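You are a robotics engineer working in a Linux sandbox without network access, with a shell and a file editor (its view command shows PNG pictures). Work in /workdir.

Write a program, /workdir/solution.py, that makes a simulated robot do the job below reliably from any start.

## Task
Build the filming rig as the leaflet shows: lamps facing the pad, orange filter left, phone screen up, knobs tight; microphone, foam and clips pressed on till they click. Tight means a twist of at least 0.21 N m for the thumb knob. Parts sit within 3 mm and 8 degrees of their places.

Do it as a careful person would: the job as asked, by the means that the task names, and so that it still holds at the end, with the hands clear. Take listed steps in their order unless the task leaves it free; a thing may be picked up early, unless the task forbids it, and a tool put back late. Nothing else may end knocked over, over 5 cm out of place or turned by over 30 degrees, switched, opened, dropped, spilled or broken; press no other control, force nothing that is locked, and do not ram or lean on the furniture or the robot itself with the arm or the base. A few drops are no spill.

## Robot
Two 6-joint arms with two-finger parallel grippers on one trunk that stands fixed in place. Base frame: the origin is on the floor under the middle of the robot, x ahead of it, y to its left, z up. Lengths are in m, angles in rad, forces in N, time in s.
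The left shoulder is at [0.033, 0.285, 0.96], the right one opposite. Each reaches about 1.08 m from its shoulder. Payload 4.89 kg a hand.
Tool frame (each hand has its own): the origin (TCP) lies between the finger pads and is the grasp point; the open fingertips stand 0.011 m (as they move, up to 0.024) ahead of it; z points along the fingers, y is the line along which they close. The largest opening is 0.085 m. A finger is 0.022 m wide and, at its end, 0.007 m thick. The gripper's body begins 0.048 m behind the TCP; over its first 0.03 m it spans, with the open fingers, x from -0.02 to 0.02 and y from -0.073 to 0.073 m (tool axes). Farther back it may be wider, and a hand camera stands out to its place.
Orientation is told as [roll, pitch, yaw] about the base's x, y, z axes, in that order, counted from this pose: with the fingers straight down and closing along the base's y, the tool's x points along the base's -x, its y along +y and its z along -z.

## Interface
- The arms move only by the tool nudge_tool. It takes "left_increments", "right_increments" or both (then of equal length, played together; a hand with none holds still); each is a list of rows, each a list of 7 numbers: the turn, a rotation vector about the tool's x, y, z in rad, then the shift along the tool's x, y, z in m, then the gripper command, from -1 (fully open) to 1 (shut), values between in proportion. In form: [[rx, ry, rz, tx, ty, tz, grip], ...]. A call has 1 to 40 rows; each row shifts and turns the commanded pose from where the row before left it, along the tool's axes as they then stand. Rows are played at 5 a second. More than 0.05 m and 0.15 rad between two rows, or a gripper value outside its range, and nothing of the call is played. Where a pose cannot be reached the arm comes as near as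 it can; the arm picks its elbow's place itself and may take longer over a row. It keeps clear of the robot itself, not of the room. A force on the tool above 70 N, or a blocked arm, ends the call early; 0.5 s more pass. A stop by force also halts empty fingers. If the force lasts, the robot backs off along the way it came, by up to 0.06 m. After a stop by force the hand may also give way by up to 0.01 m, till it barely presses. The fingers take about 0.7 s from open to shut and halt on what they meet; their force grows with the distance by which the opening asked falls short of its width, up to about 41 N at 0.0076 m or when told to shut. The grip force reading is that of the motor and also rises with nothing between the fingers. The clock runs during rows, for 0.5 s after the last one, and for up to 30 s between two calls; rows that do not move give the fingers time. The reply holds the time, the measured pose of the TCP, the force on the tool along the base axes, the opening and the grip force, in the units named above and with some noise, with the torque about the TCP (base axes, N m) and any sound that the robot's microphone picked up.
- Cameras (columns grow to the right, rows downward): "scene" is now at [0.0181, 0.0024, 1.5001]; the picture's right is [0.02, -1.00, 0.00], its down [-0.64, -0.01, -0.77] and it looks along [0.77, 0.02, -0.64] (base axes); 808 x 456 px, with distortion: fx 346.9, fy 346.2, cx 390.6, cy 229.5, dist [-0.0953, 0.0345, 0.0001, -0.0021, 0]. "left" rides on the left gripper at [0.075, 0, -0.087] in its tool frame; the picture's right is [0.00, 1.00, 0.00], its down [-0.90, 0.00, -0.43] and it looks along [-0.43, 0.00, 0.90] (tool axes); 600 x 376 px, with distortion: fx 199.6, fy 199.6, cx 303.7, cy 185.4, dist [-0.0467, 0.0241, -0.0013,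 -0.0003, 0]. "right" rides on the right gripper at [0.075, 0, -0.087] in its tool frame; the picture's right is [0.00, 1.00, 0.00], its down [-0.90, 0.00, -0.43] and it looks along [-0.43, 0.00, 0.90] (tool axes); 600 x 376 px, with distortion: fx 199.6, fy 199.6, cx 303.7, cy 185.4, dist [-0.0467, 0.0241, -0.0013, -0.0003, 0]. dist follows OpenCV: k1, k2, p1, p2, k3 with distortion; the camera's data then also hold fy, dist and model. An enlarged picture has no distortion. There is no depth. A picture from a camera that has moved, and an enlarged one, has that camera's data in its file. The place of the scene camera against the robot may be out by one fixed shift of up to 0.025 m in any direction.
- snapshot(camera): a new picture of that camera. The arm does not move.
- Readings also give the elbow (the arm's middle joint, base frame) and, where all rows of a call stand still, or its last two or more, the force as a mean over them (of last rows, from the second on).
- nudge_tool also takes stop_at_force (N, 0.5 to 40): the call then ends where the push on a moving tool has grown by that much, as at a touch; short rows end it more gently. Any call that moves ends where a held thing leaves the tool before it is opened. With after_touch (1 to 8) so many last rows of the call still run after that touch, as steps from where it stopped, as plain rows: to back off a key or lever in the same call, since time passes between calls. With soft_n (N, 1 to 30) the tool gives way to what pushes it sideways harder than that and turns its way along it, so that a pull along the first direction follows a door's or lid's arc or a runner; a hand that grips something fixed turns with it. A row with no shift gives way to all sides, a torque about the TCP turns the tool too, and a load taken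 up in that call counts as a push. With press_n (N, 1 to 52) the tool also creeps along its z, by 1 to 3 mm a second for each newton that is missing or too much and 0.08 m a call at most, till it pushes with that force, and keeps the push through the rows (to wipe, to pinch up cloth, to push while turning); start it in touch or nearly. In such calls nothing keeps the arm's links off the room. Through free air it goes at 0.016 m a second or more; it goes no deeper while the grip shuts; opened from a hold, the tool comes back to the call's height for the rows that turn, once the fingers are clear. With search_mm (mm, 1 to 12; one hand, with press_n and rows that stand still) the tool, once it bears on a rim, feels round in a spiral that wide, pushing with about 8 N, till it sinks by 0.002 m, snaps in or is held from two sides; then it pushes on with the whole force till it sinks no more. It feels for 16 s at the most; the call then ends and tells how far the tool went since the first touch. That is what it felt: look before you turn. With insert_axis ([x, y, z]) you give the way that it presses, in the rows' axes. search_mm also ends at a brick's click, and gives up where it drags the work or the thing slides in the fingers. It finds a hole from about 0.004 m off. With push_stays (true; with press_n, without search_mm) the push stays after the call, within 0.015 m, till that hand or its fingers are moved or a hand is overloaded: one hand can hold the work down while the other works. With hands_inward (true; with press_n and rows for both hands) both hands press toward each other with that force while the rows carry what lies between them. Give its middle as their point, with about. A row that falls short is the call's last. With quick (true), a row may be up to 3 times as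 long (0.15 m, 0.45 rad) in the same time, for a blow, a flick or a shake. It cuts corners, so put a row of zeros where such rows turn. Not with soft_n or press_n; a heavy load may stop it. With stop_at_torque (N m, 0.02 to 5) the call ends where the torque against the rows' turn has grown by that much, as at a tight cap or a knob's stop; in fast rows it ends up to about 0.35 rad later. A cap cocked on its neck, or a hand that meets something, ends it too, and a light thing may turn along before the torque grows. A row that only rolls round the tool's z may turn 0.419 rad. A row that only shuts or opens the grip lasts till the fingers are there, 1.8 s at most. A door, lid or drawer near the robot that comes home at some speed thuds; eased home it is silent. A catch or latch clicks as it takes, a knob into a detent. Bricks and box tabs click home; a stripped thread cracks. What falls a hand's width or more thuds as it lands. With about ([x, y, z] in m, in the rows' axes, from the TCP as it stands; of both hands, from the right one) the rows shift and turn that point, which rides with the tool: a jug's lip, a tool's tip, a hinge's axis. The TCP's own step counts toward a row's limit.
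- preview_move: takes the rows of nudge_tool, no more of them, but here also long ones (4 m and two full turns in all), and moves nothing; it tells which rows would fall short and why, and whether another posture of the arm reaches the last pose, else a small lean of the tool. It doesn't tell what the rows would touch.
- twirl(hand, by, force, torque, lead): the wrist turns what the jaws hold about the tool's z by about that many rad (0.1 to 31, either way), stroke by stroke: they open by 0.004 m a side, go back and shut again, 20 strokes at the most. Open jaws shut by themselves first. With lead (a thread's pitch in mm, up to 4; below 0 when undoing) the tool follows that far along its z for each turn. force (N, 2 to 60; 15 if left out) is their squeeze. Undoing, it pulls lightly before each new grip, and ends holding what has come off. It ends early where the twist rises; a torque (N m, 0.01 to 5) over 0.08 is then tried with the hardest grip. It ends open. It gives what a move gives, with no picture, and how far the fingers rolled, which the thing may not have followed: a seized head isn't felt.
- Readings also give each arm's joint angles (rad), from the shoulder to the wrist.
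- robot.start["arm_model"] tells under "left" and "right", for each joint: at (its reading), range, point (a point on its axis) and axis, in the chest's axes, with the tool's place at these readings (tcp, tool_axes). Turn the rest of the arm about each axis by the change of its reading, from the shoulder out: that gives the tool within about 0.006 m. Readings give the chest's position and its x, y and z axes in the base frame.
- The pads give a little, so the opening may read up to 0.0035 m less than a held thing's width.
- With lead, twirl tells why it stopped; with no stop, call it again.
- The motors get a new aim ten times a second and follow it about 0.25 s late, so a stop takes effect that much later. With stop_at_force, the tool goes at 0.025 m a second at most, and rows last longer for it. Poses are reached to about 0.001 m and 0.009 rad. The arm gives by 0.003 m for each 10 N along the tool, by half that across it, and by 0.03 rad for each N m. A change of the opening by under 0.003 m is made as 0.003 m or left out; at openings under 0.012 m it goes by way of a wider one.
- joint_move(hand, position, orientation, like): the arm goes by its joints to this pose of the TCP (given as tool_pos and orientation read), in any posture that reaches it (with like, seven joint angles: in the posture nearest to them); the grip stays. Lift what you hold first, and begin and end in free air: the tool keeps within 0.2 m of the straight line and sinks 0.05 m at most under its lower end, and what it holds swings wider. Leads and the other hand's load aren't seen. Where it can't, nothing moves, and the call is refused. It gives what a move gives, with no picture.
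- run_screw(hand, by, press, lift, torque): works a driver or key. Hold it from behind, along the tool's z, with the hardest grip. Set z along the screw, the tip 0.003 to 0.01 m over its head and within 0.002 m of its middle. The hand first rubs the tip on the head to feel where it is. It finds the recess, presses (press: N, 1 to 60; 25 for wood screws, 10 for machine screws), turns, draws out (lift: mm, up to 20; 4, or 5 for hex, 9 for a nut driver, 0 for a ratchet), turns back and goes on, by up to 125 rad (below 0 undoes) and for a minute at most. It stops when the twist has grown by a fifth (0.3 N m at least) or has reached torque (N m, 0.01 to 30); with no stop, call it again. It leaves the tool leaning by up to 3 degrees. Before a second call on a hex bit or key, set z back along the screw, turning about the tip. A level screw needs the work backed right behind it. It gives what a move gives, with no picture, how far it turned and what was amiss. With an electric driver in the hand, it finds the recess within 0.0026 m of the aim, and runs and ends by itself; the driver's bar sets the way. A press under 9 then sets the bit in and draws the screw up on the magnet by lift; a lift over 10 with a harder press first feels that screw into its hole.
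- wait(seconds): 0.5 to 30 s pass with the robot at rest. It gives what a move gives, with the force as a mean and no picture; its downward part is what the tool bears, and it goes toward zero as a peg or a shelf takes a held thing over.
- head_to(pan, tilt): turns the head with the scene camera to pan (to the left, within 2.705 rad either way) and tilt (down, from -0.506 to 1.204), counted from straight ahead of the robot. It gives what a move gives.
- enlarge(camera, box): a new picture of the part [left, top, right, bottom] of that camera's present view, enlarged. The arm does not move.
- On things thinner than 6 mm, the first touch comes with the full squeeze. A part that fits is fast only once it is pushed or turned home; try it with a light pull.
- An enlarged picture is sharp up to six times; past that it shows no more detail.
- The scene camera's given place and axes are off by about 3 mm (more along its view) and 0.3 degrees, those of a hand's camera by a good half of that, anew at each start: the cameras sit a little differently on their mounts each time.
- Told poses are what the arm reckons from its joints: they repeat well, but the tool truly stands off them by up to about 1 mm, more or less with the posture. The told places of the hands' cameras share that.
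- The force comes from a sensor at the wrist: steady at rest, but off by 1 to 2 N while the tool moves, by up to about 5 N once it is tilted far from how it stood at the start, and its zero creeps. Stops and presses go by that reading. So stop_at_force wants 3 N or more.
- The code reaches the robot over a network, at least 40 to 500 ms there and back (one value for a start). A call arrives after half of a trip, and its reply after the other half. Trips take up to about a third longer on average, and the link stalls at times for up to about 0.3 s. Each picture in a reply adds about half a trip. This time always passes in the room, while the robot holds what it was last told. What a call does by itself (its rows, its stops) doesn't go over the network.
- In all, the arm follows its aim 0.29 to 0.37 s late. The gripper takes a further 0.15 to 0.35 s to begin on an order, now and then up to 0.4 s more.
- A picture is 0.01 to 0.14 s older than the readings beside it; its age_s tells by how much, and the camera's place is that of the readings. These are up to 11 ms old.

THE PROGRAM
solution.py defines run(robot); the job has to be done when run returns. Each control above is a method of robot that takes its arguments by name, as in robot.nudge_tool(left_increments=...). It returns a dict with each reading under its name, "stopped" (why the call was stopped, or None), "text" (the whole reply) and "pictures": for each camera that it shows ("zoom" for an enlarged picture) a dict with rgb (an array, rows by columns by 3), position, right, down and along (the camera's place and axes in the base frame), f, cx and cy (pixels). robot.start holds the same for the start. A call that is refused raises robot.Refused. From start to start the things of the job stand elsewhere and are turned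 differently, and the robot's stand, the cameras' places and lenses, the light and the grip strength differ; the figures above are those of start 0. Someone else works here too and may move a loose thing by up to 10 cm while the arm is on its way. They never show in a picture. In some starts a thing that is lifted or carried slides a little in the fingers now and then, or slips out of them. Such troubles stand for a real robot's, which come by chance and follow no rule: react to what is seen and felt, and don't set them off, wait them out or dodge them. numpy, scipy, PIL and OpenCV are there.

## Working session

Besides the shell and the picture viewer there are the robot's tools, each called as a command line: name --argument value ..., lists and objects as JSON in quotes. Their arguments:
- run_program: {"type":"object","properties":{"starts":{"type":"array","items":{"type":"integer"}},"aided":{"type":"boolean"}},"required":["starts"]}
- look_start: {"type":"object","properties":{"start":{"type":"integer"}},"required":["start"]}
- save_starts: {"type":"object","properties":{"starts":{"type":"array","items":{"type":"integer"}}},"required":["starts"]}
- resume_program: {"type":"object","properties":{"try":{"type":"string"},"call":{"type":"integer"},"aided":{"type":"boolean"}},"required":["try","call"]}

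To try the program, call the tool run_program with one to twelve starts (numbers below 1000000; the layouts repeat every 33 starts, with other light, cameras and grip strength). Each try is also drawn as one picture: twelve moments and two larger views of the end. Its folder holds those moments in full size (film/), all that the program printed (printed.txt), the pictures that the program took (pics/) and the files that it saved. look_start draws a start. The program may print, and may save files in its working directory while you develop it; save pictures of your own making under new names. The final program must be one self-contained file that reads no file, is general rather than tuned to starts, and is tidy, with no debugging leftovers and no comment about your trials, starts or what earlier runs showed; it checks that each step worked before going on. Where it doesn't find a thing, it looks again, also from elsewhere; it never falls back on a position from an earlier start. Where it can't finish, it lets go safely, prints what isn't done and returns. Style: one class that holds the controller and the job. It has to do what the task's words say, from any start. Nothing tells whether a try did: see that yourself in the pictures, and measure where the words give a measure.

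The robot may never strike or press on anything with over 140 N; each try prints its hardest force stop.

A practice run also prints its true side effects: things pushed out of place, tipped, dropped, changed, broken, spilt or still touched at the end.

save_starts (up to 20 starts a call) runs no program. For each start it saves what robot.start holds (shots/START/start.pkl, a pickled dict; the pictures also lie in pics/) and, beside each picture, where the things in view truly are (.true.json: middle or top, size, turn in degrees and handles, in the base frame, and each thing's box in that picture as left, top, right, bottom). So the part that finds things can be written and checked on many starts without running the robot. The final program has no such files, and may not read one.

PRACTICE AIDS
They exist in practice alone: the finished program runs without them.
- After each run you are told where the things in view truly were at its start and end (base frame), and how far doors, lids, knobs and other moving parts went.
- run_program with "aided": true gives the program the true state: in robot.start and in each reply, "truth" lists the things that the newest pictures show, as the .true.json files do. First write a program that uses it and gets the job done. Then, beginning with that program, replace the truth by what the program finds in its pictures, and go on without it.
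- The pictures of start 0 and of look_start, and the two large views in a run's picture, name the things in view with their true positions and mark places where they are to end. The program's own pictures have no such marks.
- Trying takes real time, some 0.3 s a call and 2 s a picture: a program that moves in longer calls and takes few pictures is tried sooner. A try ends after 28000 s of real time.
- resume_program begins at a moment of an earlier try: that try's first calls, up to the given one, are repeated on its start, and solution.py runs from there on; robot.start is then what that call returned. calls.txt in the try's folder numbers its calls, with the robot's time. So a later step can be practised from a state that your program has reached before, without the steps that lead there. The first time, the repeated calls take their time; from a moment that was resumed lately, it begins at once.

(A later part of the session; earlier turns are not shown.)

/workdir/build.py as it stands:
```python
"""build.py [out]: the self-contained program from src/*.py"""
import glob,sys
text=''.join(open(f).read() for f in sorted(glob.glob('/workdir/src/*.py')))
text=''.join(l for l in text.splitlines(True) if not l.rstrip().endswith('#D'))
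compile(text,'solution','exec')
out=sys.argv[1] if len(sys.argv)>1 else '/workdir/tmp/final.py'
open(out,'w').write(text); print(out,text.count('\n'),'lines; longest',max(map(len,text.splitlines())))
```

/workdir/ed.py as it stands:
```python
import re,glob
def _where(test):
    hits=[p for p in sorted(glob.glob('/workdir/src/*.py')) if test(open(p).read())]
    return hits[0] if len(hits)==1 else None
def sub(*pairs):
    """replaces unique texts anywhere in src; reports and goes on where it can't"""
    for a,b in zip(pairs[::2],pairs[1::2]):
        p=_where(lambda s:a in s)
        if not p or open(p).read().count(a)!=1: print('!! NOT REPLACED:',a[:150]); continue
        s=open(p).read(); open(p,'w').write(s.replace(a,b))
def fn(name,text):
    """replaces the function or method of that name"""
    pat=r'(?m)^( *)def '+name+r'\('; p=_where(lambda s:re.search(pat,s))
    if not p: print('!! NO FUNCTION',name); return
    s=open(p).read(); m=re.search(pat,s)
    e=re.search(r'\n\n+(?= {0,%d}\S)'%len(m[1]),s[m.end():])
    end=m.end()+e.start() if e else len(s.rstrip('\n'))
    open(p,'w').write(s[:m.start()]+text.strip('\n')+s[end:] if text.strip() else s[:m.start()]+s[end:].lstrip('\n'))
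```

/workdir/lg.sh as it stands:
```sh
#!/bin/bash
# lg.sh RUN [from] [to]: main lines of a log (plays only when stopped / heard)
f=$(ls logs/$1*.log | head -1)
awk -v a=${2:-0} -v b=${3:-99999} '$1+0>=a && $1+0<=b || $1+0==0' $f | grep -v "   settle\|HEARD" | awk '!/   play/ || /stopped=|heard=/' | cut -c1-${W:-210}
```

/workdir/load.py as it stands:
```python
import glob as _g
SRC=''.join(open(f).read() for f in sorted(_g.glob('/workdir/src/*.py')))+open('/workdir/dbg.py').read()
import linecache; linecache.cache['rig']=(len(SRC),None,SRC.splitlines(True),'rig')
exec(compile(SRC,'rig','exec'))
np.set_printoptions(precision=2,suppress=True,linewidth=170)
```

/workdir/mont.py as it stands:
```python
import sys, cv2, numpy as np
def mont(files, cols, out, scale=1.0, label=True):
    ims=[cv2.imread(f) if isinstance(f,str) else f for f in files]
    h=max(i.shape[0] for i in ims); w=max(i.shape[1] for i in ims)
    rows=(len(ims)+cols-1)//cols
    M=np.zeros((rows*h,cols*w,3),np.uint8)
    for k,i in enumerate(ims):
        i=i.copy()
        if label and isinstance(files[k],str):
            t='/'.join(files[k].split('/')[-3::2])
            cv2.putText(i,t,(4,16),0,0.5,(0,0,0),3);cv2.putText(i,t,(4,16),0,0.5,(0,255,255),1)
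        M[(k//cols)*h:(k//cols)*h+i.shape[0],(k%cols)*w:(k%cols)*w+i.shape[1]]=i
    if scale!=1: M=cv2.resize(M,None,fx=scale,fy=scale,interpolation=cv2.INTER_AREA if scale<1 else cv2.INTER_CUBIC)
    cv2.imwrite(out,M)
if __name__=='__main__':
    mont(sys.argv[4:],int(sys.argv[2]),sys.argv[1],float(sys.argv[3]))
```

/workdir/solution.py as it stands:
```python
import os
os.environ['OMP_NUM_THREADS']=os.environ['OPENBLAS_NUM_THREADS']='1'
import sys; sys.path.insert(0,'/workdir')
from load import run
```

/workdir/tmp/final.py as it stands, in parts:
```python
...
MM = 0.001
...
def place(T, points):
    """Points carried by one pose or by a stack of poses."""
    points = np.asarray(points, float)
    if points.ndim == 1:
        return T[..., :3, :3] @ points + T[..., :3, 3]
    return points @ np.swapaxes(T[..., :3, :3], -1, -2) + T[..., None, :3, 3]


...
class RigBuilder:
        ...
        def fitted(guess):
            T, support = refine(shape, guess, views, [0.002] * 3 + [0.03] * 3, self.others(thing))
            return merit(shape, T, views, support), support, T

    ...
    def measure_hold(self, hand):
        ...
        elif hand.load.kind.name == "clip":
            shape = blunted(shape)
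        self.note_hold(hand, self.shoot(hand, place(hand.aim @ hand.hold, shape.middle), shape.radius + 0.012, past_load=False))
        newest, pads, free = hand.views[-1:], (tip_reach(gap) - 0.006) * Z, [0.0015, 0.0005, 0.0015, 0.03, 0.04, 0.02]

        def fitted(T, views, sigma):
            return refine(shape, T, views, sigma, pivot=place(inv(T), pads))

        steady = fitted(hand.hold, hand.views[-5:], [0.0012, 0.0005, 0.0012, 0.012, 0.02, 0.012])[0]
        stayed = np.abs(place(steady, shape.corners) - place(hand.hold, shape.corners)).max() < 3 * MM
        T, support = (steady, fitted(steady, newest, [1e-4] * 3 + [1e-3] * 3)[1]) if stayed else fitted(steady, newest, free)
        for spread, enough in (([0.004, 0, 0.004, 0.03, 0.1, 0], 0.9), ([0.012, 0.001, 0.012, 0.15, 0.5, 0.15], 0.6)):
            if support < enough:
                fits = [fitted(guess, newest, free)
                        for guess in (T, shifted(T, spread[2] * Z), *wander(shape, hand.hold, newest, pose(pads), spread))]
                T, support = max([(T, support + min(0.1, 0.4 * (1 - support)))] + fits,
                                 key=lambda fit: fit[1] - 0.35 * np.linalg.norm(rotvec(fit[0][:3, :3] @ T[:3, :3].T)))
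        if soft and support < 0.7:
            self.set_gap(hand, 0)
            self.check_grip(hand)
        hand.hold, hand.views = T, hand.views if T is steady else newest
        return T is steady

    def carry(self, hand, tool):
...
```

```bash
cd /workdir && f=logs/038_start181.log; awk '$1+0>=170 && $1+0<=200' $f | grep -v "told\|settle" | cut -c1-200; echo; W=200 ./lg.sh 039_start184 240 272 | grep -v told;  echo; W=200 ./lg.sh 039_start189 78 110 | grep -v told; echo;  W=200 ./lg.sh 039_start189 396 425 | grep -v told
```

```text
 170   435    play left 12 {} miss [ 0.4 -0.6  0. ] [ 0.2 -0.1 -0. ] F [-0.8  1.3 -0.9] open 60.1 
 171   435 inspect lamp support 0.98 of [0.98 0.98] [0.85 0.85] d [ 0.4  0.3 -0.7] r [ 0.2  3.  -0.1] at [625. 204. 773.] up [-0.   -0.01  1.  ] low 747.9
 171   435 PLAN left lamp 0.08 left True tilt [0.47 0.17] w 39.70
 172   437    play left 1 {} miss [ 0.4 -0.3 -0.1] [ 0.1 -0.2 -0.1] F [-1.   1.3 -1.1] open 60.1 
 173   445    play left 37 {} miss [-0.1 -0.1  0.4] [-0.1  0.1  0. ] F [-0.2  0.6  0.1] open 60.1 
 174   445 pick lamp left gap 59.7 support 0.99 d [ 0.   0.2 -0. ] r [ 0.1  0.1 -0. ]
 175   447    play left 4 {} miss [-0.2 -0.1  0.4] [-0.2 -0.  -0.1] F [ 0.2  0.4 -0.2] open 60.1 
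 176   451    play left 14 {'stop_at_force': 7} miss [-0.2 -0.2  0.3] [-0.2 -0.  -0.1] F [ 0.1  0.3 -0.5] open 60.1 
 177   453    play left 1 {} miss [-0.2 -0.3  0.4] [-0.2 -0.  -0.1] F [ 0.   0.5 -0.2] open 40.0 
 178   456    play left 9 {'stop_at_force': 20} miss [-0.3 -0.4 -0.4] [-0.2 -0.  -0.1] F [ 0.5  0.1 -1.2] open 40.0 
 179   456 hold [0.97 0.97] d [-0.6 -0.1  0.6] r [-0.2 -0.2  0.1] open 40.0 1 
 180   464    play left 31 {} miss [ 0.1  0.1 -0.3] [ 0.1 -0.2  0.3] F [ 0.3  0.4 -0.7] open 40.0 
 182   468    play left 12 {} miss [0.6 0.3 4.4] [-0.2 -0.7 -0.1] F [0.3 1.6 7.3] open 40.0 
 183   468   peek spread 0.38
 183   468 host base 2 support 0.77 d [ 0.48 -0.12  0.25] r [ 0.11 -0.02  0.17] lean [-0.    0.06]
 184   471    play left 11 {} miss [ 1.2 -0.5 11.4] [ 0.1  0.2 -0. ] F [-4.9  2.4 31.8] open 40.0 
 185   471 hold [0.95 0.44 0.59 0.58 0.44 0.42 0.45 0.57 0.81 0.83 0.95 0.65] d [ 0.5  0.3 17.6] r [-0.2  0.1 -0.5] open 40.0 4 SLID
 186   474    play left 7 {} miss [ -1.1  -0.  -14.5] [-0.2  0.4 -0.1] F [ 0.1  0.6 -1.3] open 40.0 
 188   478    play left 12 {} miss [ 0.3  0.5 -0.5] [-0.2  0.3 -0.1] F [-0.1  0.6 -0.2] open 40.0 
 189   478   peek spread 0.43
 189   478 host base 2 support 0.87 d [-0.21 -0.08 -0.31] r [-0.08 -0.08 -0.  ] lean [-0.08  0.14]
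 190   482    play left 11 {} miss [-0.2  0.1 -0.6] [0.  0.1 0.1] F [ 0.1  0.2 -1. ] open 40.0 
 191   482 hold [0.97 0.97] d [-0.3 -0.1  0.1] r [ 0.3 -0.1  0.2] open 40.0 4 
 192   484    play left 4 {} miss [-0.1 -0.1 -0.6] [-0.1  0.3 -0.2] F [ 0.2  0.4 -0.7] open 40.0 
 193   486    play left 5 {} miss [ 0.5  0.5 -0.2] [-0.1  0.3 -0.2] F [ 0.4  0.3 -0.7] open 40.0 
 194   488    play left 5 {} miss [-0.1  0.1  0.6] [-0.1  0.3 -0.2] F [ 0.   0.3 -1.2] open 40.0 
 195   489    play left 5 {} miss [0.  0.1 0.6] [-0.1  0.3 -0.2] F [ 0.   0.1 -1.1] open 40.0 
 196   492    play left 13 {'stop_at_force': 4} miss [ 0.1 -0.1  4.4] [-0.1  0.3 -0.2] F [-0.3  0.3 -0.4] open 40.0 stopped=stopped in row 9 (left hand): FORCE
 196   492 DOWN True off [  0.3 -27.1   0.4] r [-0.3 -0.1 -0.2] F [-0.3  0.3 -0.4]
 197   493    play left 4 {} miss [ 0.1 -0.1  0.4] [-0.1  0.3 -0.2] F [ 0.1  0.  -0.2] open 40.0 
 198   499    play left 29 {'stop_at_force': 8} miss [-7.2 -1.2  0.3] [-0.3  0.7 -0.2] F [-2.   0.  -0.4] open 40.0 stopped=stopped in row 26 (left hand): FORCE
 198   499 IN short -0.1 off [0.7 0.1 0.3] r [-0.7 -0.2 -0.2] F [-2.   0.  -0.4]
 199   501    play left 1 {} miss [ 0.7 -0.4  0.2] [-0.2  0.1 -0.2] F [ 0.   0.4 -0.6] open 55.3 
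 200   503    play left 6 {} miss [ 0.3 -0.2  0.1] [-0.2  0.1 -0.2] F [ 0.3  0.1 -1. ] open 55.3 

   0     0 ==== checkpoint base real 23 cpu 9 MB 187
 241   560 inspect battery support 0.99 of [0.99 0.94] [0.92 0.87] d [ 0.9 -1.  -0.5] r [-0.4  0.   0. ] at [ 902. -313.  745.] up [1.   0.   0.01] low 739.5
 241   560 PLAN right battery 3.36 right True tilt [59.59 29.96] w 26.70
 244   569 pick battery right gap 46.7 support 1.00 d [ 0.1 -0.   0.1] r [-0.   0.   0.1]
 250   581 hold [0.88 0.75 0.71 0.88 0.88 0.74 0.84] d [-2.  -0.2  2.7] r [ 0.3 -1.5  0.1] open 26.8 1 SLID
 254   594   peek spread 0.35
 254   594 host lamp 2 support 0.97 d [-1.16  0.35 -0.19] r [ 0.02  0.03 -0.03] lean [-0.09  0.02]
 256   596 hold [1.   0.72 0.85 0.83 1.   1.   0.84] d [-1.2  0.1  0.1] r [-0.1 -5.4 -0. ] open 26.8 4 SLID
 260   603   peek spread 0.36
 260   603 host lamp 2 support 0.99 d [-0.15  0.55 -0.71] r [ 0.03 -0.02 -0.08] lean [-0.11 -0.  ]
 262   606 hold [1.   0.46 1.   1.   1.   1.   0.81] d [ 1.3 -0.   0.8] r [ 0.1  0.3 -0. ] open 26.8 4 SLID
 266   613   peek spread 0.36
 266   613 host lamp 2 support 0.98 d [ 0.08 -0.26  0.13] r [-0.01 -0.01  0.03] lean [-0.12  0.  ]
 268   615 hold [1. 1.] d [-0.1  0.   0.2] r [ 0.  -0.1 -0. ] open 26.8 4 
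 270   617 hold [1. 1.] d [ 0. -0. -0.] r [ 0.   0.1 -0. ] open 26.8 5 
 272   626    play right 31 {'stop_at_force': 6} miss [0.2 0.4 7. ] [ 0.3 -0.1  0.1] F [0.8 1.2 0.5] open 26.8 stopped=stopped in row 28 (right hand): FORCE
 272   626 IN short -0.8 off [-0.6  0.2 -0.8] r [0.1 0.3 0.1] F [0.8 1.2 0.5]

   0     0 ==== checkpoint base real 23 cpu 9 MB 187
  78   202 hold [0.92 0.92] d [-0.5  0.1 -0.1] r [ 0.4 -0.2  0.1] open 18.0 1 
  82   213   peek spread 0.45
  82   213 host base 2 support 0.91 d [-0.54  0.22 -0.1 ] r [-0.06  0.04  0.  ] lean [-0.05 -0.01]
  84   216 hold [0.91 0.91] d [-0.1  0.   0.2] r [-0.1  0.1 -0. ] open 18.0 4 
  86   217 hold [0.94 0.86 0.91 0.84 0.94 0.85 0.74] d [ 0.4 -0.2  0.1] r [0.1 0.6 0.1] open 18.0 5 SLID
  90   223   peek spread 0.45
  90   223 host base 2 support 0.90 d [0.27 0.07 0.02] r [-0.04  0.09 -0.03] lean [0.04 0.03]
  92   226 hold [0.94 0.89 0.88 0.86 0.89 0.87 0.88] d [-0.5  0.2  0.1] r [-0.3 -0.5 -0.1] open 18.0 4 
  94   228 hold [0.95 0.87 0.86 0.82 0.95 0.92 0.83] d [ 0.3 -0.2 -0. ] r [0.1 0.4 0.1] open 18.0 5 SLID
  98   234   peek spread 0.45
  98   234 host base 2 support 0.91 d [-0.22 -0.11 -0.16] r [-0.02  0.03  0.  ] lean [0.08 0.06]
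 100   236 hold [0.92 0.92] d [-0.4  0.2  0.1] r [-0.2 -0.4 -0.1] open 18.0 4 
 102   238 hold [0.94 0.89 0.94 0.83 0.94 0.93 0.75] d [ 0.1 -0.1  0.3] r [0.1 0.5 0.1] open 18.0 5 SLID
 104   245    play right 25 {'stop_at_force': 6} miss [-0.  -0.1  8.4] [ 0.  -0.1 -0.1] F [ 0.1 -0.2  1.2] open 18.0 stopped=stopped in row 21 (right hand): FORCE
 104   245 IN short 0.4 off [0.1 0.  0.4] r [ 0.1  0.  -0.1] F [ 0.1 -0.2  1.2]
 106   250    play right 19 {'stop_at_force': 24} miss [ 0.6  0.2 11.2] [ 0.5 -0.5 -0.1] F [-1.2 -0.4 18.2] open 18.0 heard=snap
 106   250 PUSHED 24 [-1.2 -0.4 18.2]
 110   256 RESULT microphone 1 0.97 [ 0.22 -0.14 -0.11] 0.0 deg
 110   256 ==== checkpoint foam real 280 cpu 62 MB 364

   0     0 ==== checkpoint base real 23 cpu 9 MB 187
 398   874 RESULT left upright 1 0.95 [ 0.18  0.06 -0.69] 0.3 deg
 398   874 ==== checkpoint bridge real 618 cpu 98 MB 364
 403   889 inspect bridge support 0.90 of [0.65 0.89 0.9  0.89] [0.52 0.84 0.85 0.85] d [-0.7 -1.4  7. ] r [ -2.4  19.3 178.5] at [820. 532. 761.] up [-0.04  0.21  0.98] low 745.8
 403   889 TROUBLE no grip serves 
 403   889 ==== checkpoint bridge real 629 cpu 102 MB 364
 407   898 inspect bridge support 0.88 of [0.88 0.88 0.84 0.88] [0.79 0.79 0.75 0.8 ] d [ 0.3 -0.2  0.1] r [ 0.1 -0.  -0. ] at [820. 532. 761.] up [-0.04  0.21  0.98] low 745.9
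 407   898 TROUBLE no grip serves 
 407   898 ==== checkpoint bridge real 637 cpu 105 MB 364
 411   908 inspect bridge support 0.88 of [0.88 0.88 0.82 0.88] [0.79 0.8  0.72 0.8 ] d [0.1 0.2 0.4] r [ -5.1  37.7 175.8] at [821. 532. 762.] up [ 0.04 -0.21  0.98] low 746.3
 411   908 PLAN bridge 1.91 left True tilt [34.27 30.  ] w 10.40
 415   918   peek spread 0.49
 415   918 host upright 2 support 0.91 d [ 0.23 -0.53 -0.5 ] r [-0.1  -0.12  0.04] lean [-0.06 -0.01]
 419   925   peek spread 0.50
 419   925 host upright 2 support 0.83 d [0.24 0.09 0.09] r [-0.07 -0.06  0.01] lean [-0.29  0.06]
 423   940 pick bridge left gap 17.4 support 0.94 d [-0.9 -0.1 -0. ] r [-0.1  0.1  0.1]
```

```bash
cd /workdir && o=runs/039_start189/ov; python mont.py tmp/m.png 3 0.7 $o/0403_inspect0.jpg $o/0403_inspect1.jpg $o/0407_inspect0.jpg $o/0411_inspect0.jpg $o/0411_inspect1.jpg $o/0423_pick0.jpg; sed -n '/    def inspect/,/^$/p' src/m_class.py; grep -n "stock bridge\|recheck bridge" logs/039_start189.log | cut -c1-200
```

```text
    def inspect(self, thing):
        """Looks closely at a loose part and finds how it lies."""
        shape, point = thing.shape, place(thing.pose, thing.shape.middle)
        distance = max(0.19, 2 * shape.radius + 0.03)
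        views = self.look_around(self.nearest_hand(point), point, shape.radius + 0.015, distance, 2, thing=thing)

49:  38    89 stock bridge at [821. 534. 754.] up [-0.  0.  1.] low 748.0 
```

View /workdir/tmp/m.png

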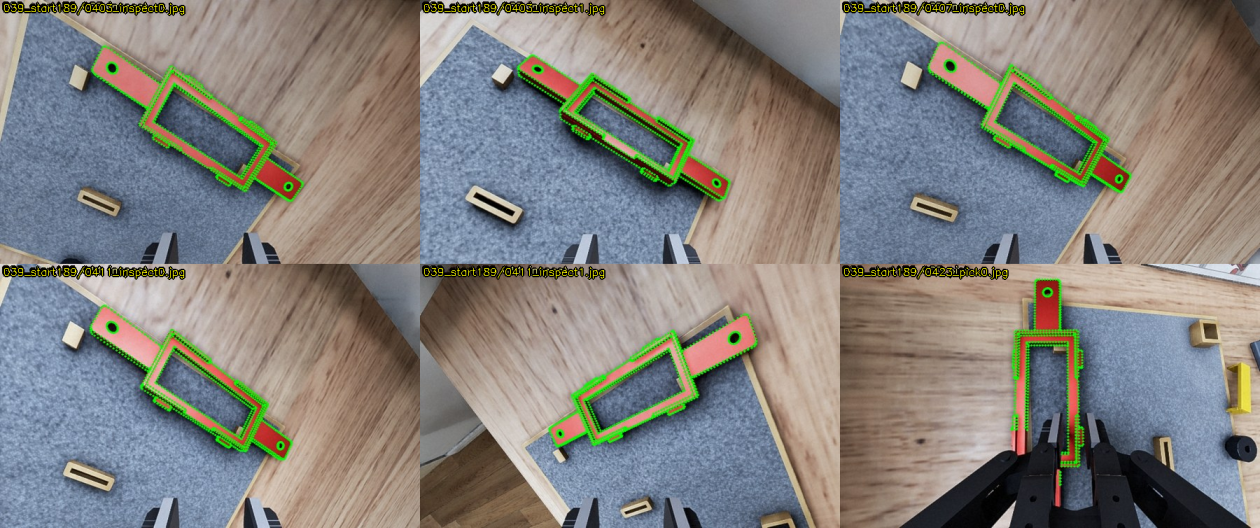

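```bash
cd /workdir && export OMP_NUM_THREADS=1 PYTHONPATH=.:$PYTHONPATH; cat > tmp/e.py <<'E'
from ed import *
sub('''        steady = fitted(hand.hold, hand.views[-5:], [0.0012, 0.0005, 0.0012, 0.012, 0.02, 0.012])[0]
        stayed = np.abs(place(steady, shape.corners) - place(hand.hold, shape.corners)).max() < 3 * MM
        T, support = (steady, fitted(steady, newest, [1e-4] * 3 + [1e-3] * 3)[1]) if stayed else fitted(steady, newest, free)
''','''        def slide(T):
            return np.abs(place(T, shape.corners) - place(hand.hold, shape.corners)).max()

        steady = fitted(hand.hold, hand.views[-5:], [0.0012, 0.0005, 0.0012, 0.012, 0.02, 0.012])[0]
        T, support = steady, fitted(steady, newest, [1e-4] * 3 + [1e-3] * 3)[1]
        if slide(steady) > 3 * MM:
            T, support = fitted(steady, newest, free)
''',
'''        hand.hold, hand.views = T, hand.views if T is steady else newest
        return T is steady
''','''        stayed = T is steady or slide(T) < 1.5 * MM
        hand.hold, hand.views = T, hand.views if T is steady else newest
        return stayed
''')
E
python tmp/e.py; python build.py; python tmp/unused.py; awk 'length>130' tmp/final.py | wc -l; sed -n 1,420p tmp/final.py
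```

```text
/workdir/tmp/final.py 2219 lines; longest 130
meth __init__
fn run
arg window self
arg aloft self
arg seat self
undefined []
0
"""Builds the overhead filming rig of the leaflet with two arms.

Parts are found by matching solid models to the pictures of the hand cameras. Grips and paths are
planned against those models, tumbled parts are stood up by regripping, every part is measured
in the hand before it is fitted, and every step is checked by feel and by sight.
Shapes are given in mm, everything else is in m and rad. Poses are 4 x 4 matrices.
"""
from itertools import islice, product
from types import SimpleNamespace as Record

import cv2
import numpy as np
from scipy.spatial import ConvexHull, cKDTree
from scipy.spatial.transform import Rotation

MM = 0.001
X, Y, Z = np.eye(3)
DOWN = np.diag([-1.0, 1.0, -1.0])
TABLE, MAT = 0.74, 0.748
TONES = ("red", "orange", "yellow", "green", "blue", "white", "dark", "black", "hole", "slate", "felt", "brass", "steel")


# ---------------------------------------------------------------- poses

def rot(vector):
    return Rotation.from_rotvec(vector).as_matrix()


def rotvec(matrix):
    return Rotation.from_matrix(matrix).as_rotvec()


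def pose(position=(0, 0, 0), turn=None):
    T = np.eye(4)
    T[:3, 3] = position
    if turn is not None:
        T[:3, :3] = turn
    return T


def inv(T):
    out = np.zeros(np.shape(T))
    out[..., :3, :3] = np.swapaxes(T[..., :3, :3], -1, -2)
    out[..., :3, 3] = -np.einsum("...ji,...j->...i", T[..., :3, :3], T[..., :3, 3])
    out[..., 3, 3] = 1
    return out


def place(T, points):
    """Points carried by one pose or by a stack of poses."""
    points = np.asarray(points, float)
    if points.ndim == 1:
        return T[..., :3, :3] @ points + T[..., :3, 3]
    return points @ np.swapaxes(T[..., :3, :3], -1, -2) + T[..., None, :3, 3]


def shifted(T, offset):
    out = np.array(T)
    out[..., :3, 3] += offset
    return out


def unit(v):
    return v / np.maximum(np.linalg.norm(v, axis=-1, keepdims=True), 1e-12)


def angle(a, b):
    return np.arccos(np.clip(np.sum(unit(a) * unit(b), -1), -1, 1))


def turn_onto(a, b):
    """The smallest rotation that takes direction a to direction b."""
    axis = np.cross(a, b)
    if np.linalg.norm(axis) < 1e-9:
        axis = np.cross(a, X if abs(a[0]) < 0.9 else Y)
    return rot(unit(axis) * angle(a, b))


# ---------------------------------------------------------------- solid models

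def box(xs, ys, zs, tone, radius=0.0, pillow=False):
    """A block whose upright edges may be rounded; a pillow is rounded on all edges."""
    if pillow:
        layers = [(radius * (1 - np.cos(a)), radius * (1 - np.sin(a))) for a in np.radians([0, 30, 60, 90])]
        return np.vstack([box((xs[0] + i, xs[1] - i), (ys[0] + i, ys[1] - i), (zs[0] + j, zs[1] - j), tone,
                              radius - 0.9 * i)[0] for i, j in layers]), tone
    if radius:
        outline = [(cx + radius * np.cos(a), cy + radius * np.sin(a))
                   for k, (cx, cy) in enumerate([(xs[1] - radius, ys[1] - radius), (xs[0] + radius, ys[1] - radius),
                                                 (xs[0] + radius, ys[0] + radius), (xs[1] - radius, ys[0] + radius)])
                   for a in (k + np.array([0, 1 / 3, 2 / 3, 1])) * np.pi / 2]
    else:
        outline = [(x, y) for x in xs for y in ys]
    return np.array([(x, y, z) for x, y in outline for z in zs]) * MM, tone


def lathe(profile, tone, at=(0, 0)):
    """A convex body of revolution from (radius, z) pairs."""
    turns = np.arange(24) * np.pi / 12
    return np.array([(at[0] + r * np.cos(a), at[1] + r * np.sin(a), z) for r, z in profile for a in turns]) * MM, tone


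def panel(xs, ys, zs, normal, tone):
    """A rectangular opening or marking on a face; one of the three ranges is a single number."""
    spans = [np.broadcast_to(s, 2) for s in (xs, ys, zs)]
    a, b = [k for k in range(3) if not normal[k]]
    corners = np.tile([float(s[0]) for s in spans], (4, 1))
    corners[[1, 2], a], corners[[2, 3], b] = spans[a][1], spans[b][1]
    return corners * MM, normal, tone


def disc(radius, z, normal, tone, at=(0, 0)):
    """A round opening or marking on a level face."""
    return lathe([(radius, z)], tone, at)[0], normal, tone


def both(width):
    return -width, width


def span(a, b):
    return min(a, b), max(a, b)


def depths(shape, points):
    """How far each point lies outside of each solid of the shape (below zero: inside)."""
    return np.maximum.reduceat(points @ shape.planes[:, :3].T + shape.planes[:, 3], shape.first, axis=-1)


def hidden(shape, points, eye, shrink=0.25 * MM):
    """Which points have the shape between them and the eye."""
    a = points @ shape.planes[:, :3].T + shape.planes[:, 3] + shrink
    b = (eye - points) @ shape.planes[:, :3].T
    t = -a / np.where(np.abs(b) < 1e-12, 1e-12, b)
    enter = np.maximum.reduceat(np.where(b < -1e-12, t, 0), shape.first, axis=1)
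    leave = np.minimum.reduceat(np.where(b < -1e-12, 1, t), shape.first, axis=1)
    return (np.maximum(enter, 0) < np.minimum(leave, 1)).any(1)


def along_edge(a, b, pitch):
    count = max(1, round(np.linalg.norm(b - a) / pitch))
    return a + (b - a) * (np.arange(count)[:, None] + 0.5) / count


def make_shape(solids, marks=(), pitch=2.0):
    """Planes, edge samples and coloured surface samples of a union of convex solids."""
    pitch *= MM
    hulls = [ConvexHull(points) for points, _ in solids]
    planes = [np.unique(hull.equations.round(7) + 0.0, axis=0) for hull in hulls]
    shape = Record(planes=np.vstack(planes), first=np.cumsum([0] + [len(p) for p in planes[:-1]]),
                   solids=[points for points, _ in solids], tones=[tone for _, tone in solids], pitch=pitch, aspects={})
    shape.corners = np.vstack(shape.solids)
    shape.low, shape.high = shape.corners.min(0), shape.corners.max(0)
    shape.middle = (shape.low + shape.high) / 2
    shape.radius = np.linalg.norm(shape.corners - shape.middle, axis=1).max()
    tones = np.array(shape.tones)
    random = np.random.default_rng(0)
    edges, skin = [], []
    for k, hull in enumerate(hulls):
        normals = hull.equations[:, :3]
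        for i, corners in enumerate(hull.points[hull.simplices]):
            area = np.linalg.norm(np.cross(corners[1] - corners[0], corners[2] - corners[0])) / 2
            count = int(area / (1.5 * pitch) ** 2 + random.random())
            skin += [(p, normals[i], tones[k]) for p in random.dirichlet([1, 1, 1], count) @ corners]
            for j, other in enumerate(hull.neighbors[i]):
                n1, n2 = normals[i], normals[other]
                if other < i or n1 @ n2 > 0.9999:
                    continue
                a, b = np.delete(corners, j, 0)
                if np.linalg.norm(b - a) < 0.45 * pitch * random.random():
                    continue
                points = along_edge(a, b, pitch)
                on1, on2 = unit(n1 * (n1 @ n2) - n2), unit(n2 * (n1 @ n2) - n1)
                over1, over2, beyond = (depths(shape, points + 0.1 * MM * v) < 0 for v in (n1 + on1, n2 + on2, n1 + n2))
                for p, c1, c2, c3 in zip(points, over1, over2, beyond):
                    flush = c1.any() != c2.any() and not c3.any()
                    if c1.any() and c2.any() or flush and tones[(c1 | c2).argmax()] <= tones[k]:
                        continue
                    face1, face2 = (n2 if c1.any() else n1), (n1 if c2.any() else n2)
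                    edges.append((p, p, unit(b - a), face1, face2, n1 @ n2 < 0.75, 0.5 if c3.any() else 1.0))
    skin = [s for s in skin if depths(shape, s[0] + 0.1 * MM * s[1]).min() > 0]
    for outline, normal, tone in marks:
        middle = outline.mean(0)
        for a, b in zip(outline, np.roll(outline, -1, 0)):
            edges += [(p, p + 1.5 * MM * normal, unit(b - a), normal, normal, True, 1.0) for p in along_edge(a, b, pitch)]
        outward = np.cross(np.roll(outline, -1, 0) - outline, normal)
        outward *= np.sign(np.sum(outward * (outline - middle), 1))[:, None]
        skin = [(p, n, tone if n @ normal > 0.9 and abs((p - middle) @ normal) < 2 * MM
                 and (np.sum((p - outline) * outward, 1) < 0).all() else old) for p, n, old in skin]
    shape.edge, shape.probe, shape.tangent, shape.face1, shape.face2, shape.sharp, shape.weight = map(np.array, zip(*edges))
    shape.skin, shape.skin_normal, shape.skin_tone = map(np.array, zip(*[(p, n, TONES.index(t)) for p, n, t in skin]))
    return shape


def blunted(shape):
    """The shape with no edges but those of its outline, for a part whose folds are rounded."""
    return Record(**{**vars(shape), "sharp": np.zeros_like(shape.sharp), "aspects": {}})


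# Places on the base, whose x runs to the rig's right and y to its back.
PAD_AT, RING_AT, SHOE_AT, SOCKET_AT = (0, -10), (55, 64.3), (85, -50), (110, 30)


def part_shapes():
    """The parts, each with z up as it stands in the rig and its origin under its middle."""
    sides = (-1, 1)
    base = [box(both(134.8), both(84.9), (0, 8), "slate", 2), lathe([(11, 8), (11, 25)], "slate", RING_AT)]
    base_marks = [disc(7.8, 25, Z, "slate", RING_AT), disc(6.4, 23.6, Z, "hole", RING_AT)]
    for s in sides:
        shoe, socket = SHOE_AT[0] * s, SOCKET_AT[0] * s
        base += [box(span(29.85 * s, 33.85 * s), (-69.9, 49.9), (8, 12), "slate"),
                 box(both(29.85), span(PAD_AT[1] + 56.1 * s, PAD_AT[1] + 59.9 * s), (8, 12), "slate"),
                 box((socket - 15.85, socket + 15.85), (14.15, 45.85), (8, 39.5), "slate", 3),
                 box((shoe - 13.55, shoe + 13.55), (-39.8, -36.7), (8, 14.7), "steel")]
        base_marks.append(panel((socket - 10.3, socket + 10.3), (19.7, 40.3), 39, Z, "hole"))
        for t in sides:
            base += [box(span(shoe + 10.5 * t, shoe + 13.55 * t), (-62.2, -39.8), (8, 12.5), "steel"),
                     box(span(shoe + 6.75 * t, shoe + 13.55 * t), (-59.2, -39.8), (12.5, 14.7), "steel")]

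    lamp = [box((-16, 10), both(19.85), (9.2, 49), "dark", 2), box(both(6), both(6), (3.1, 9.2), "dark"),
            box(both(10), both(10), (0, 3.1), "steel", 2), box((10, 16.3), both(19.85), (9.2, 12), "dark")]
    lamp += [box((10, 16.3), span(18.1 * s, 19.85 * s), (12, 49), "dark") for s in sides]
    lamp += [box((14.3, 16.3), span(15.1 * s, 18.1 * s), (12, 46), "dark") for s in sides]
    lamp_marks = [panel((-12.1, 0.05), both(14), 49, Z, "hole"), panel(10, both(15.2), (14.7, 46.3), X, "white")]

    bridge = [box(span(56 * s, 65 * s), both(31.4), (0, 7.5), "red") for s in sides]
    for s in sides:
        bridge += [box(span(65 * s, 124.4 * s), both(13), (0, 7.5), "red", 3),
                   box(both(56), span(21 * s, 31.4 * s), (0, 7.5), "red"),
                   box(span(63.2 * s, 65.9 * s), both(31.4), (7.5, 12.3), "red")]
        for t in sides:
            bridge += [box(span(18.1 * s, 63.2 * s), span(28.7 * t, 31.4 * t), (7.5, 12.3), "red"),
                       box(span(31 * s, 49 * s), span(31.4 * t, 35.9 * t), (0, 3.3), "red")]
    bridge_marks = [disc(4.6, z, n, "hole", (SOCKET_AT[0] * s, 0)) for s in sides for z, n in ((7.5, Z), (0, -Z))]

    def gel(tone):
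        return make_shape([box(both(1.55), both(17.45), (0, 42.6), tone), box(both(1.55), both(17.45), (42.6, 52), "black")])

    return {
        "base": make_shape(base, base_marks, 3),
        "pad": make_shape([box(both(29.1), both(55.2), (0, 13), "white", 2.5, True)],
                          [panel(both(27), span(a * s, b * s), 13, Z, "red")
                           for s in sides for a, b in ((30.1, 31.8), (35, 40.9), (44, 45.9))], 3),
        "microphone": make_shape([lathe([(5, 0), (6, 1), (6, 15)], "steel"), lathe([(8.9, 15), (8.9, 70)], "black"),
                                  lathe([(7.1, 70), (7.1, 85.8), (5.4, 87.6)], "steel")]),
        "foam": make_shape([lathe([(15, 0), (15, 24), (12, 30), (6, 34)], "red")],
                           [disc(9, 0, -Z, "red"), disc(7.2, 1.5, -Z, "hole")]),
        "lamp": make_shape(lamp, lamp_marks),
        "battery": make_shape([box(both(5.4), both(13.35), (0, 31.2), "white"),
                               box(both(5.4), both(13.35), (31.2, 37.8), "green")]),
        "orange filter": gel("orange"),
        "blue filter": gel("blue"),
        "upright": make_shape([box(both(9.85), both(9.85), (0, 149.7), "steel"),
                               lathe([(4, 149.7), (4, 170.6), (3, 171.6)], "steel")], pitch=3),
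        "bridge": make_shape(bridge, bridge_marks, 3),
        "knob": make_shape([lathe([(8, 0), (8, 6.5)], "dark"), lathe([(15.9, 6.5), (15.9, 18.5)], "dark")],
                           [disc(4.2, 18.5, Z, "hole")]),
        "phone": make_shape([box(both(62.5), both(28), (0, 9), "steel", 2.5, True)],
                            [panel(both(59.8), both(25.6), 9, Z, "black")], 3),
        "clip": make_shape([box(both(8), both(35.5), (14.2, 18), "yellow")]
                           + [box(both(8), span(32.3 * s, 35.5 * s), (0, 14.2), "yellow") for s in sides]),
    }


def fixture_shapes():
    """The parts of a hand that its camera sees, and what else stands on the table."""
    outline = [(s * (5.95 + 5 * np.cos(a)), 6 + 5 * np.sin(a)) for s in (-1, 1) for a in np.radians([0, 30, 60, 90])]
    outline += [(-10.95, -26.35), (10.95, -26.35)]
    tips = [(np.array([(x, s * y, z) for x, z in outline for y in ys]) * MM, tone)
            for s in (-1, 1) for ys, tone in (((42.6, 44.1), "black"), ((44.1, 49.2), "steel"))]

    def stand(x, y, length, width, height):
        return box((x - length / 2, x + length / 2), (y - width / 2, y + width / 2), (8, 8 + height), "brass")

    def tray(side, stands):
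        stands += [stand(120, 100 * side, 33, 33, 16), stand(-35, 15 * side, 45, 15, 12)]
        return make_shape([box(both(155), both(140), (0, 8), "brass")] + stands, [panel(both(150), both(135), 8, Z, "felt")], 5)

    wedge = np.array([(x, y, z) for x, z in ((0, 0), (60, 129), (125, 269), (200, 0)) for y in range(-300, 301, 100)]) * MM
    finger = [(np.array([(x, y, z - 11) for x, z in outline for y in (0, 7)]) * MM, "black"),
              box(both(7.5), (7, 14), (-45, -8), "black"), box(both(19.5), (1, 30), (-75, -38), "black")]
    return {"finger": make_shape(finger, pitch=5), "palm": make_shape([box(both(20), both(38), (-130, -48), "black")], pitch=10),
            "arm": make_shape([box((-110, 400), both(110), (-450, 40), "black")], pitch=50),
            "fingertips": make_shape(tips, pitch=1), "leaflet": make_shape([(wedge, "white")], pitch=10),
            "left tray": tray(-1, [stand(x, 100, 12, 18, 10) for x in (-95, 95)]),
            "right tray": tray(1, [stand(110, -90, 26, 26, 14)] + [stand(x, -90, 12, 36, 8) for x in (-90, -10)])}


# ---------------------------------------------------------------- pictures

def project(view, points):
    """Pixels and depths of points in an undistorted view."""
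    local = (points - view.pose[:3, 3]) @ view.pose[:3, :3]
    depth = np.maximum(local[..., 2], 1e-3)
    return local[..., :2] / depth[..., None] * view.f + view.centre, depth


def in_frame(view, pixels, border=2):
    height, width = view.rgb.shape[:2]
    inside = (pixels > border) & (pixels + border < np.array([width - 1, height - 1], np.float32))
    return inside[..., 0] & inside[..., 1]


def unblocked(view, points, others):
    """Which points none of the other things, given as (shape, pose), hide."""
    eye, free = view.pose[:3, 3], np.ones(len(points), bool)
    if not len(points):
        return free
    middle = points.mean(0)
    spread, sight = np.linalg.norm(points - middle, axis=1).max(), eye - middle
    for shape, T in list(others) + view.blockers:
        offset = place(T, shape.middle) - middle
        if np.linalg.norm(offset - sight * np.clip(offset @ sight / (sight @ sight), 0, 1)) < shape.radius + spread:
            back = inv(T)
            free &= ~hidden(shape, place(back, points), place(back, eye), -0.2 * MM)
    return free


def visible_edges(shape, T, view, others=(), most=None):
    """Indices of the edge samples that the view shows."""
    eye = place(inv(T), view.pose[:3, 3])
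    sight = unit(eye - shape.edge)
    front1, front2 = np.sum(sight * shape.face1, 1), np.sum(sight * shape.face2, 1)
    shown = np.where(shape.sharp, np.maximum(front1, front2) > 0.02, front1 * front2 < 0)
    index = np.flatnonzero(shown & (np.abs(np.sum(sight * shape.tangent, 1)) < 0.97))
    index = index[in_frame(view, project(view, place(T, shape.edge[index]))[0], 4)]
    if most and len(index) > most:
        index = index[np.linspace(0, len(index) - 1, most).astype(int)]
    index = index[~hidden(shape, shape.probe[index], eye)]
    return index[unblocked(view, place(T, shape.edge[index]), others)]


def edge_profiles(shape, T, view, reach, others):
    """Looks across each model edge that the view shows, that far, for sharp edges in the picture; soft shadows count little.

    Gives the edges' points, their directions across, and for each step of one grain that way an edge's strength and exact offset.
    """
    index = visible_edges(shape, T, view, others, 400)
    if len(index) < 3:
        return []
    points, tangents = place(T, shape.edge[index]), shape.tangent[index] @ T[:3, :3].T
    normals, (pixels, depth) = unit(np.cross(points - view.pose[:3, 3], tangents)), project(view, points)
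    grain = depth / view.f
    across, along = (project(view, points + grain[:, None] * way)[0] - pixels for way in (normals, tangents))
    count = int(reach / np.median(grain)) + 10
    steps = np.arange(-count, count + 1)
    grid = pixels[:, None] + steps[:, None] * across[:, None]
    levels = sum(cv2.remap(view.sharp, (grid + slide * unit(along)[:, None]).astype(np.float32), None, cv2.INTER_LINEAR,
                           borderMode=cv2.BORDER_REPLICATE)
                 for slide in np.linspace(-1, 1, 4) * max(2, 0.8 * MM / np.median(grain)))
    change = np.gradient(levels, axis=1)
    slope = np.linalg.norm(change, axis=2)
    contrast = (slope - np.linalg.norm(cv2.GaussianBlur(change, (17, 1), 4), axis=2)) / levels.mean(2)
    before, after = np.roll(slope, 1, 1), np.roll(slope, -1, 1)
    peaks = (slope >= before) & (slope > after) & (np.abs(steps) < count - 3)
    strength = np.sqrt(np.clip((contrast - 0.004) / 0.03, 0, 1)) * peaks
    offset = steps + 0.5 * (after - before) / np.maximum(2 * slope - before - after, 1e-3)
    return [Record(points=points, normals=normals, grain=grain, weight=shape.weight[index], strength=strength,
                   offset=offset * grain[:, None])]


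def moved_by(T, move, pivot):
    """The pose after a shift and a turn about the pivot, given as six numbers."""
    return pose(pivot + move[:3], rot(move[3:])) @ shifted(T, -pivot)


def vote(profiles, pivot, spread):
    """The move that brings most model edges onto edges of the pictures; the spread's columns span the likely moves."""
    random, best = np.random.default_rng(3), np.zeros((1, 6))
    for blur, scale, tries, count in ((0.7 * MM, 1.2, 2000, 12), (0.45 * MM, 0.35, 100, 5), (0.3 * MM, 0.12, 100, 1)):
        moves = np.vstack([best, np.repeat(best, tries, 0) + scale * random.normal(size=(tries * len(best), 6))])
        scores = -0.006 * sum(p.weight.sum() for p in profiles) * np.sum(moves ** 2, 1)
        for p in profiles:
            width, size = max(blur / np.median(p.grain), 0.8), p.strength.shape[1]
            fits = np.minimum(2.5 * width * cv2.GaussianBlur(p.strength, (2 * int(3 * width) + 1, 1), width), 1)
            J = np.c_[p.normals, np.cross(p.points - pivot, p.normals)] @ spread / p.grain[:, None]
            cells = np.clip(moves.astype(np.float32) @ J.T.astype(np.float32) + size / 2, 0, size - 1).astype(np.int32)
            scores += fits.take(cells + size * np.arange(len(J), dtype=np.int32)) @ p.weight.astype(np.float32)
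        best = moves[np.argsort(-scores)[:count]]
    return spread @ best[0]


def refine(shape, T, views, sigma, others=(), axes=np.eye(3), pivot=None):
    """Fits the pose to the edges in the views; sigma is its freedom (three shifts, three turns about the pivot, in axes).

    Gives the pose and the share of the model's edges that the pictures confirm.
    """
    prior, pivot = T, shape.middle if pivot is None else pivot
    spread = np.kron(np.eye(2), axes) * sigma
    stiffness = np.linalg.inv(spread @ spread.T)
    for number, reach in enumerate((3 * max(sigma[:3]), 1.2 * MM, 0.7 * MM, 0.5 * MM)):
        profiles = [p for view in views for p in edge_profiles(shape, T, view, reach, others)]
        if sum(len(p.points) for p in profiles) < 8:
            return T, 0.0
        if not number:
            T = moved_by(T, vote(profiles, place(T, pivot), spread), place(T, pivot))
            continue
        for p in profiles:
            picks = (p.strength * np.exp(-0.7 * (p.offset / np.maximum(reach, 2 * p.grain[:, None])) ** 2)).argmax(1)
            p.offset, p.strength = (values[np.arange(len(picks)), picks] for values in (p.offset, p.strength))
        points, normals, grain, weight, strength, offset = map(np.concatenate, zip(*[vars(p).values() for p in profiles]))
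        middle, noise, move = place(T, pivot), np.hypot(0.15 * MM, 0.5 * grain), np.zeros(6)
        J = np.c_[normals, np.cross(points - middle, normals)]
        drift = np.r_[middle - place(prior, pivot), rotvec(T[:3, :3] @ prior[:3, :3].T)]
        for _ in range(4):
            trust = weight * strength / (1 + ((offset - J @ move) / np.maximum(0.4 * reach, noise)) ** 2) ** 2 / (4 * noise) ** 2
            move = np.linalg.solve(J.T @ (J * trust[:, None]) + stiffness, J.T @ (trust * offset) - stiffness @ drift)
        T = moved_by(T, move, middle)
    return T, np.sum(weight * strength * (np.abs(offset - J @ move) < 3 * noise)) / weight.sum()


def insight(shape, T, view, others, pivot):
    """How firmly the edges near the pivot that a view would show pin the pose down (shifts, then turns about the pivot)."""
    index = visible_edges(shape, T, view, others)
    points = place(T, shape.edge[index])
    rays = points - view.pose[:3, 3]
    normals = unit(np.cross(rays, shape.tangent[index] @ T[:3, :3].T))
    noise = np.linalg.norm(rays, axis=1) / 80 * np.hypot(1, np.linalg.norm(points - pivot, axis=1) / 0.04)
    J = np.c_[normals, np.cross(points - pivot, normals)] * (shape.weight[index] / noise)[:, None]
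    return J.T @ J
```

```bash
cd /workdir && export OMP_NUM_THREADS=1 PYTHONPATH=.:$PYTHONPATH; python build.py solution.py; cp solution.py tmp/fallback_040.py; grep -n "log(\|show(\|#D\|checkpoint\|open(\|pickle\|import " solution.py; python -c "import solution"
```

```text
solution.py 2219 lines; longest 130
8:from itertools import islice, product
9:from types import SimpleNamespace as Record
11:import cv2
12:import numpy as np
13:from scipy.spatial import ConvexHull, cKDTree
14:from scipy.spatial.transform import Rotation
428:    red, blue = (np.log((level[..., k] - 10) / (level[..., 1] - 10)) for k in (0, 2))
706:    maps = [np.log(view.soft[..., 0] / view.soft[..., 2]) for view in views]
1805:            costs = np.log(spreads) + 3 * (away[:, None] + away) + 9 * np.eye(len(poses))
```

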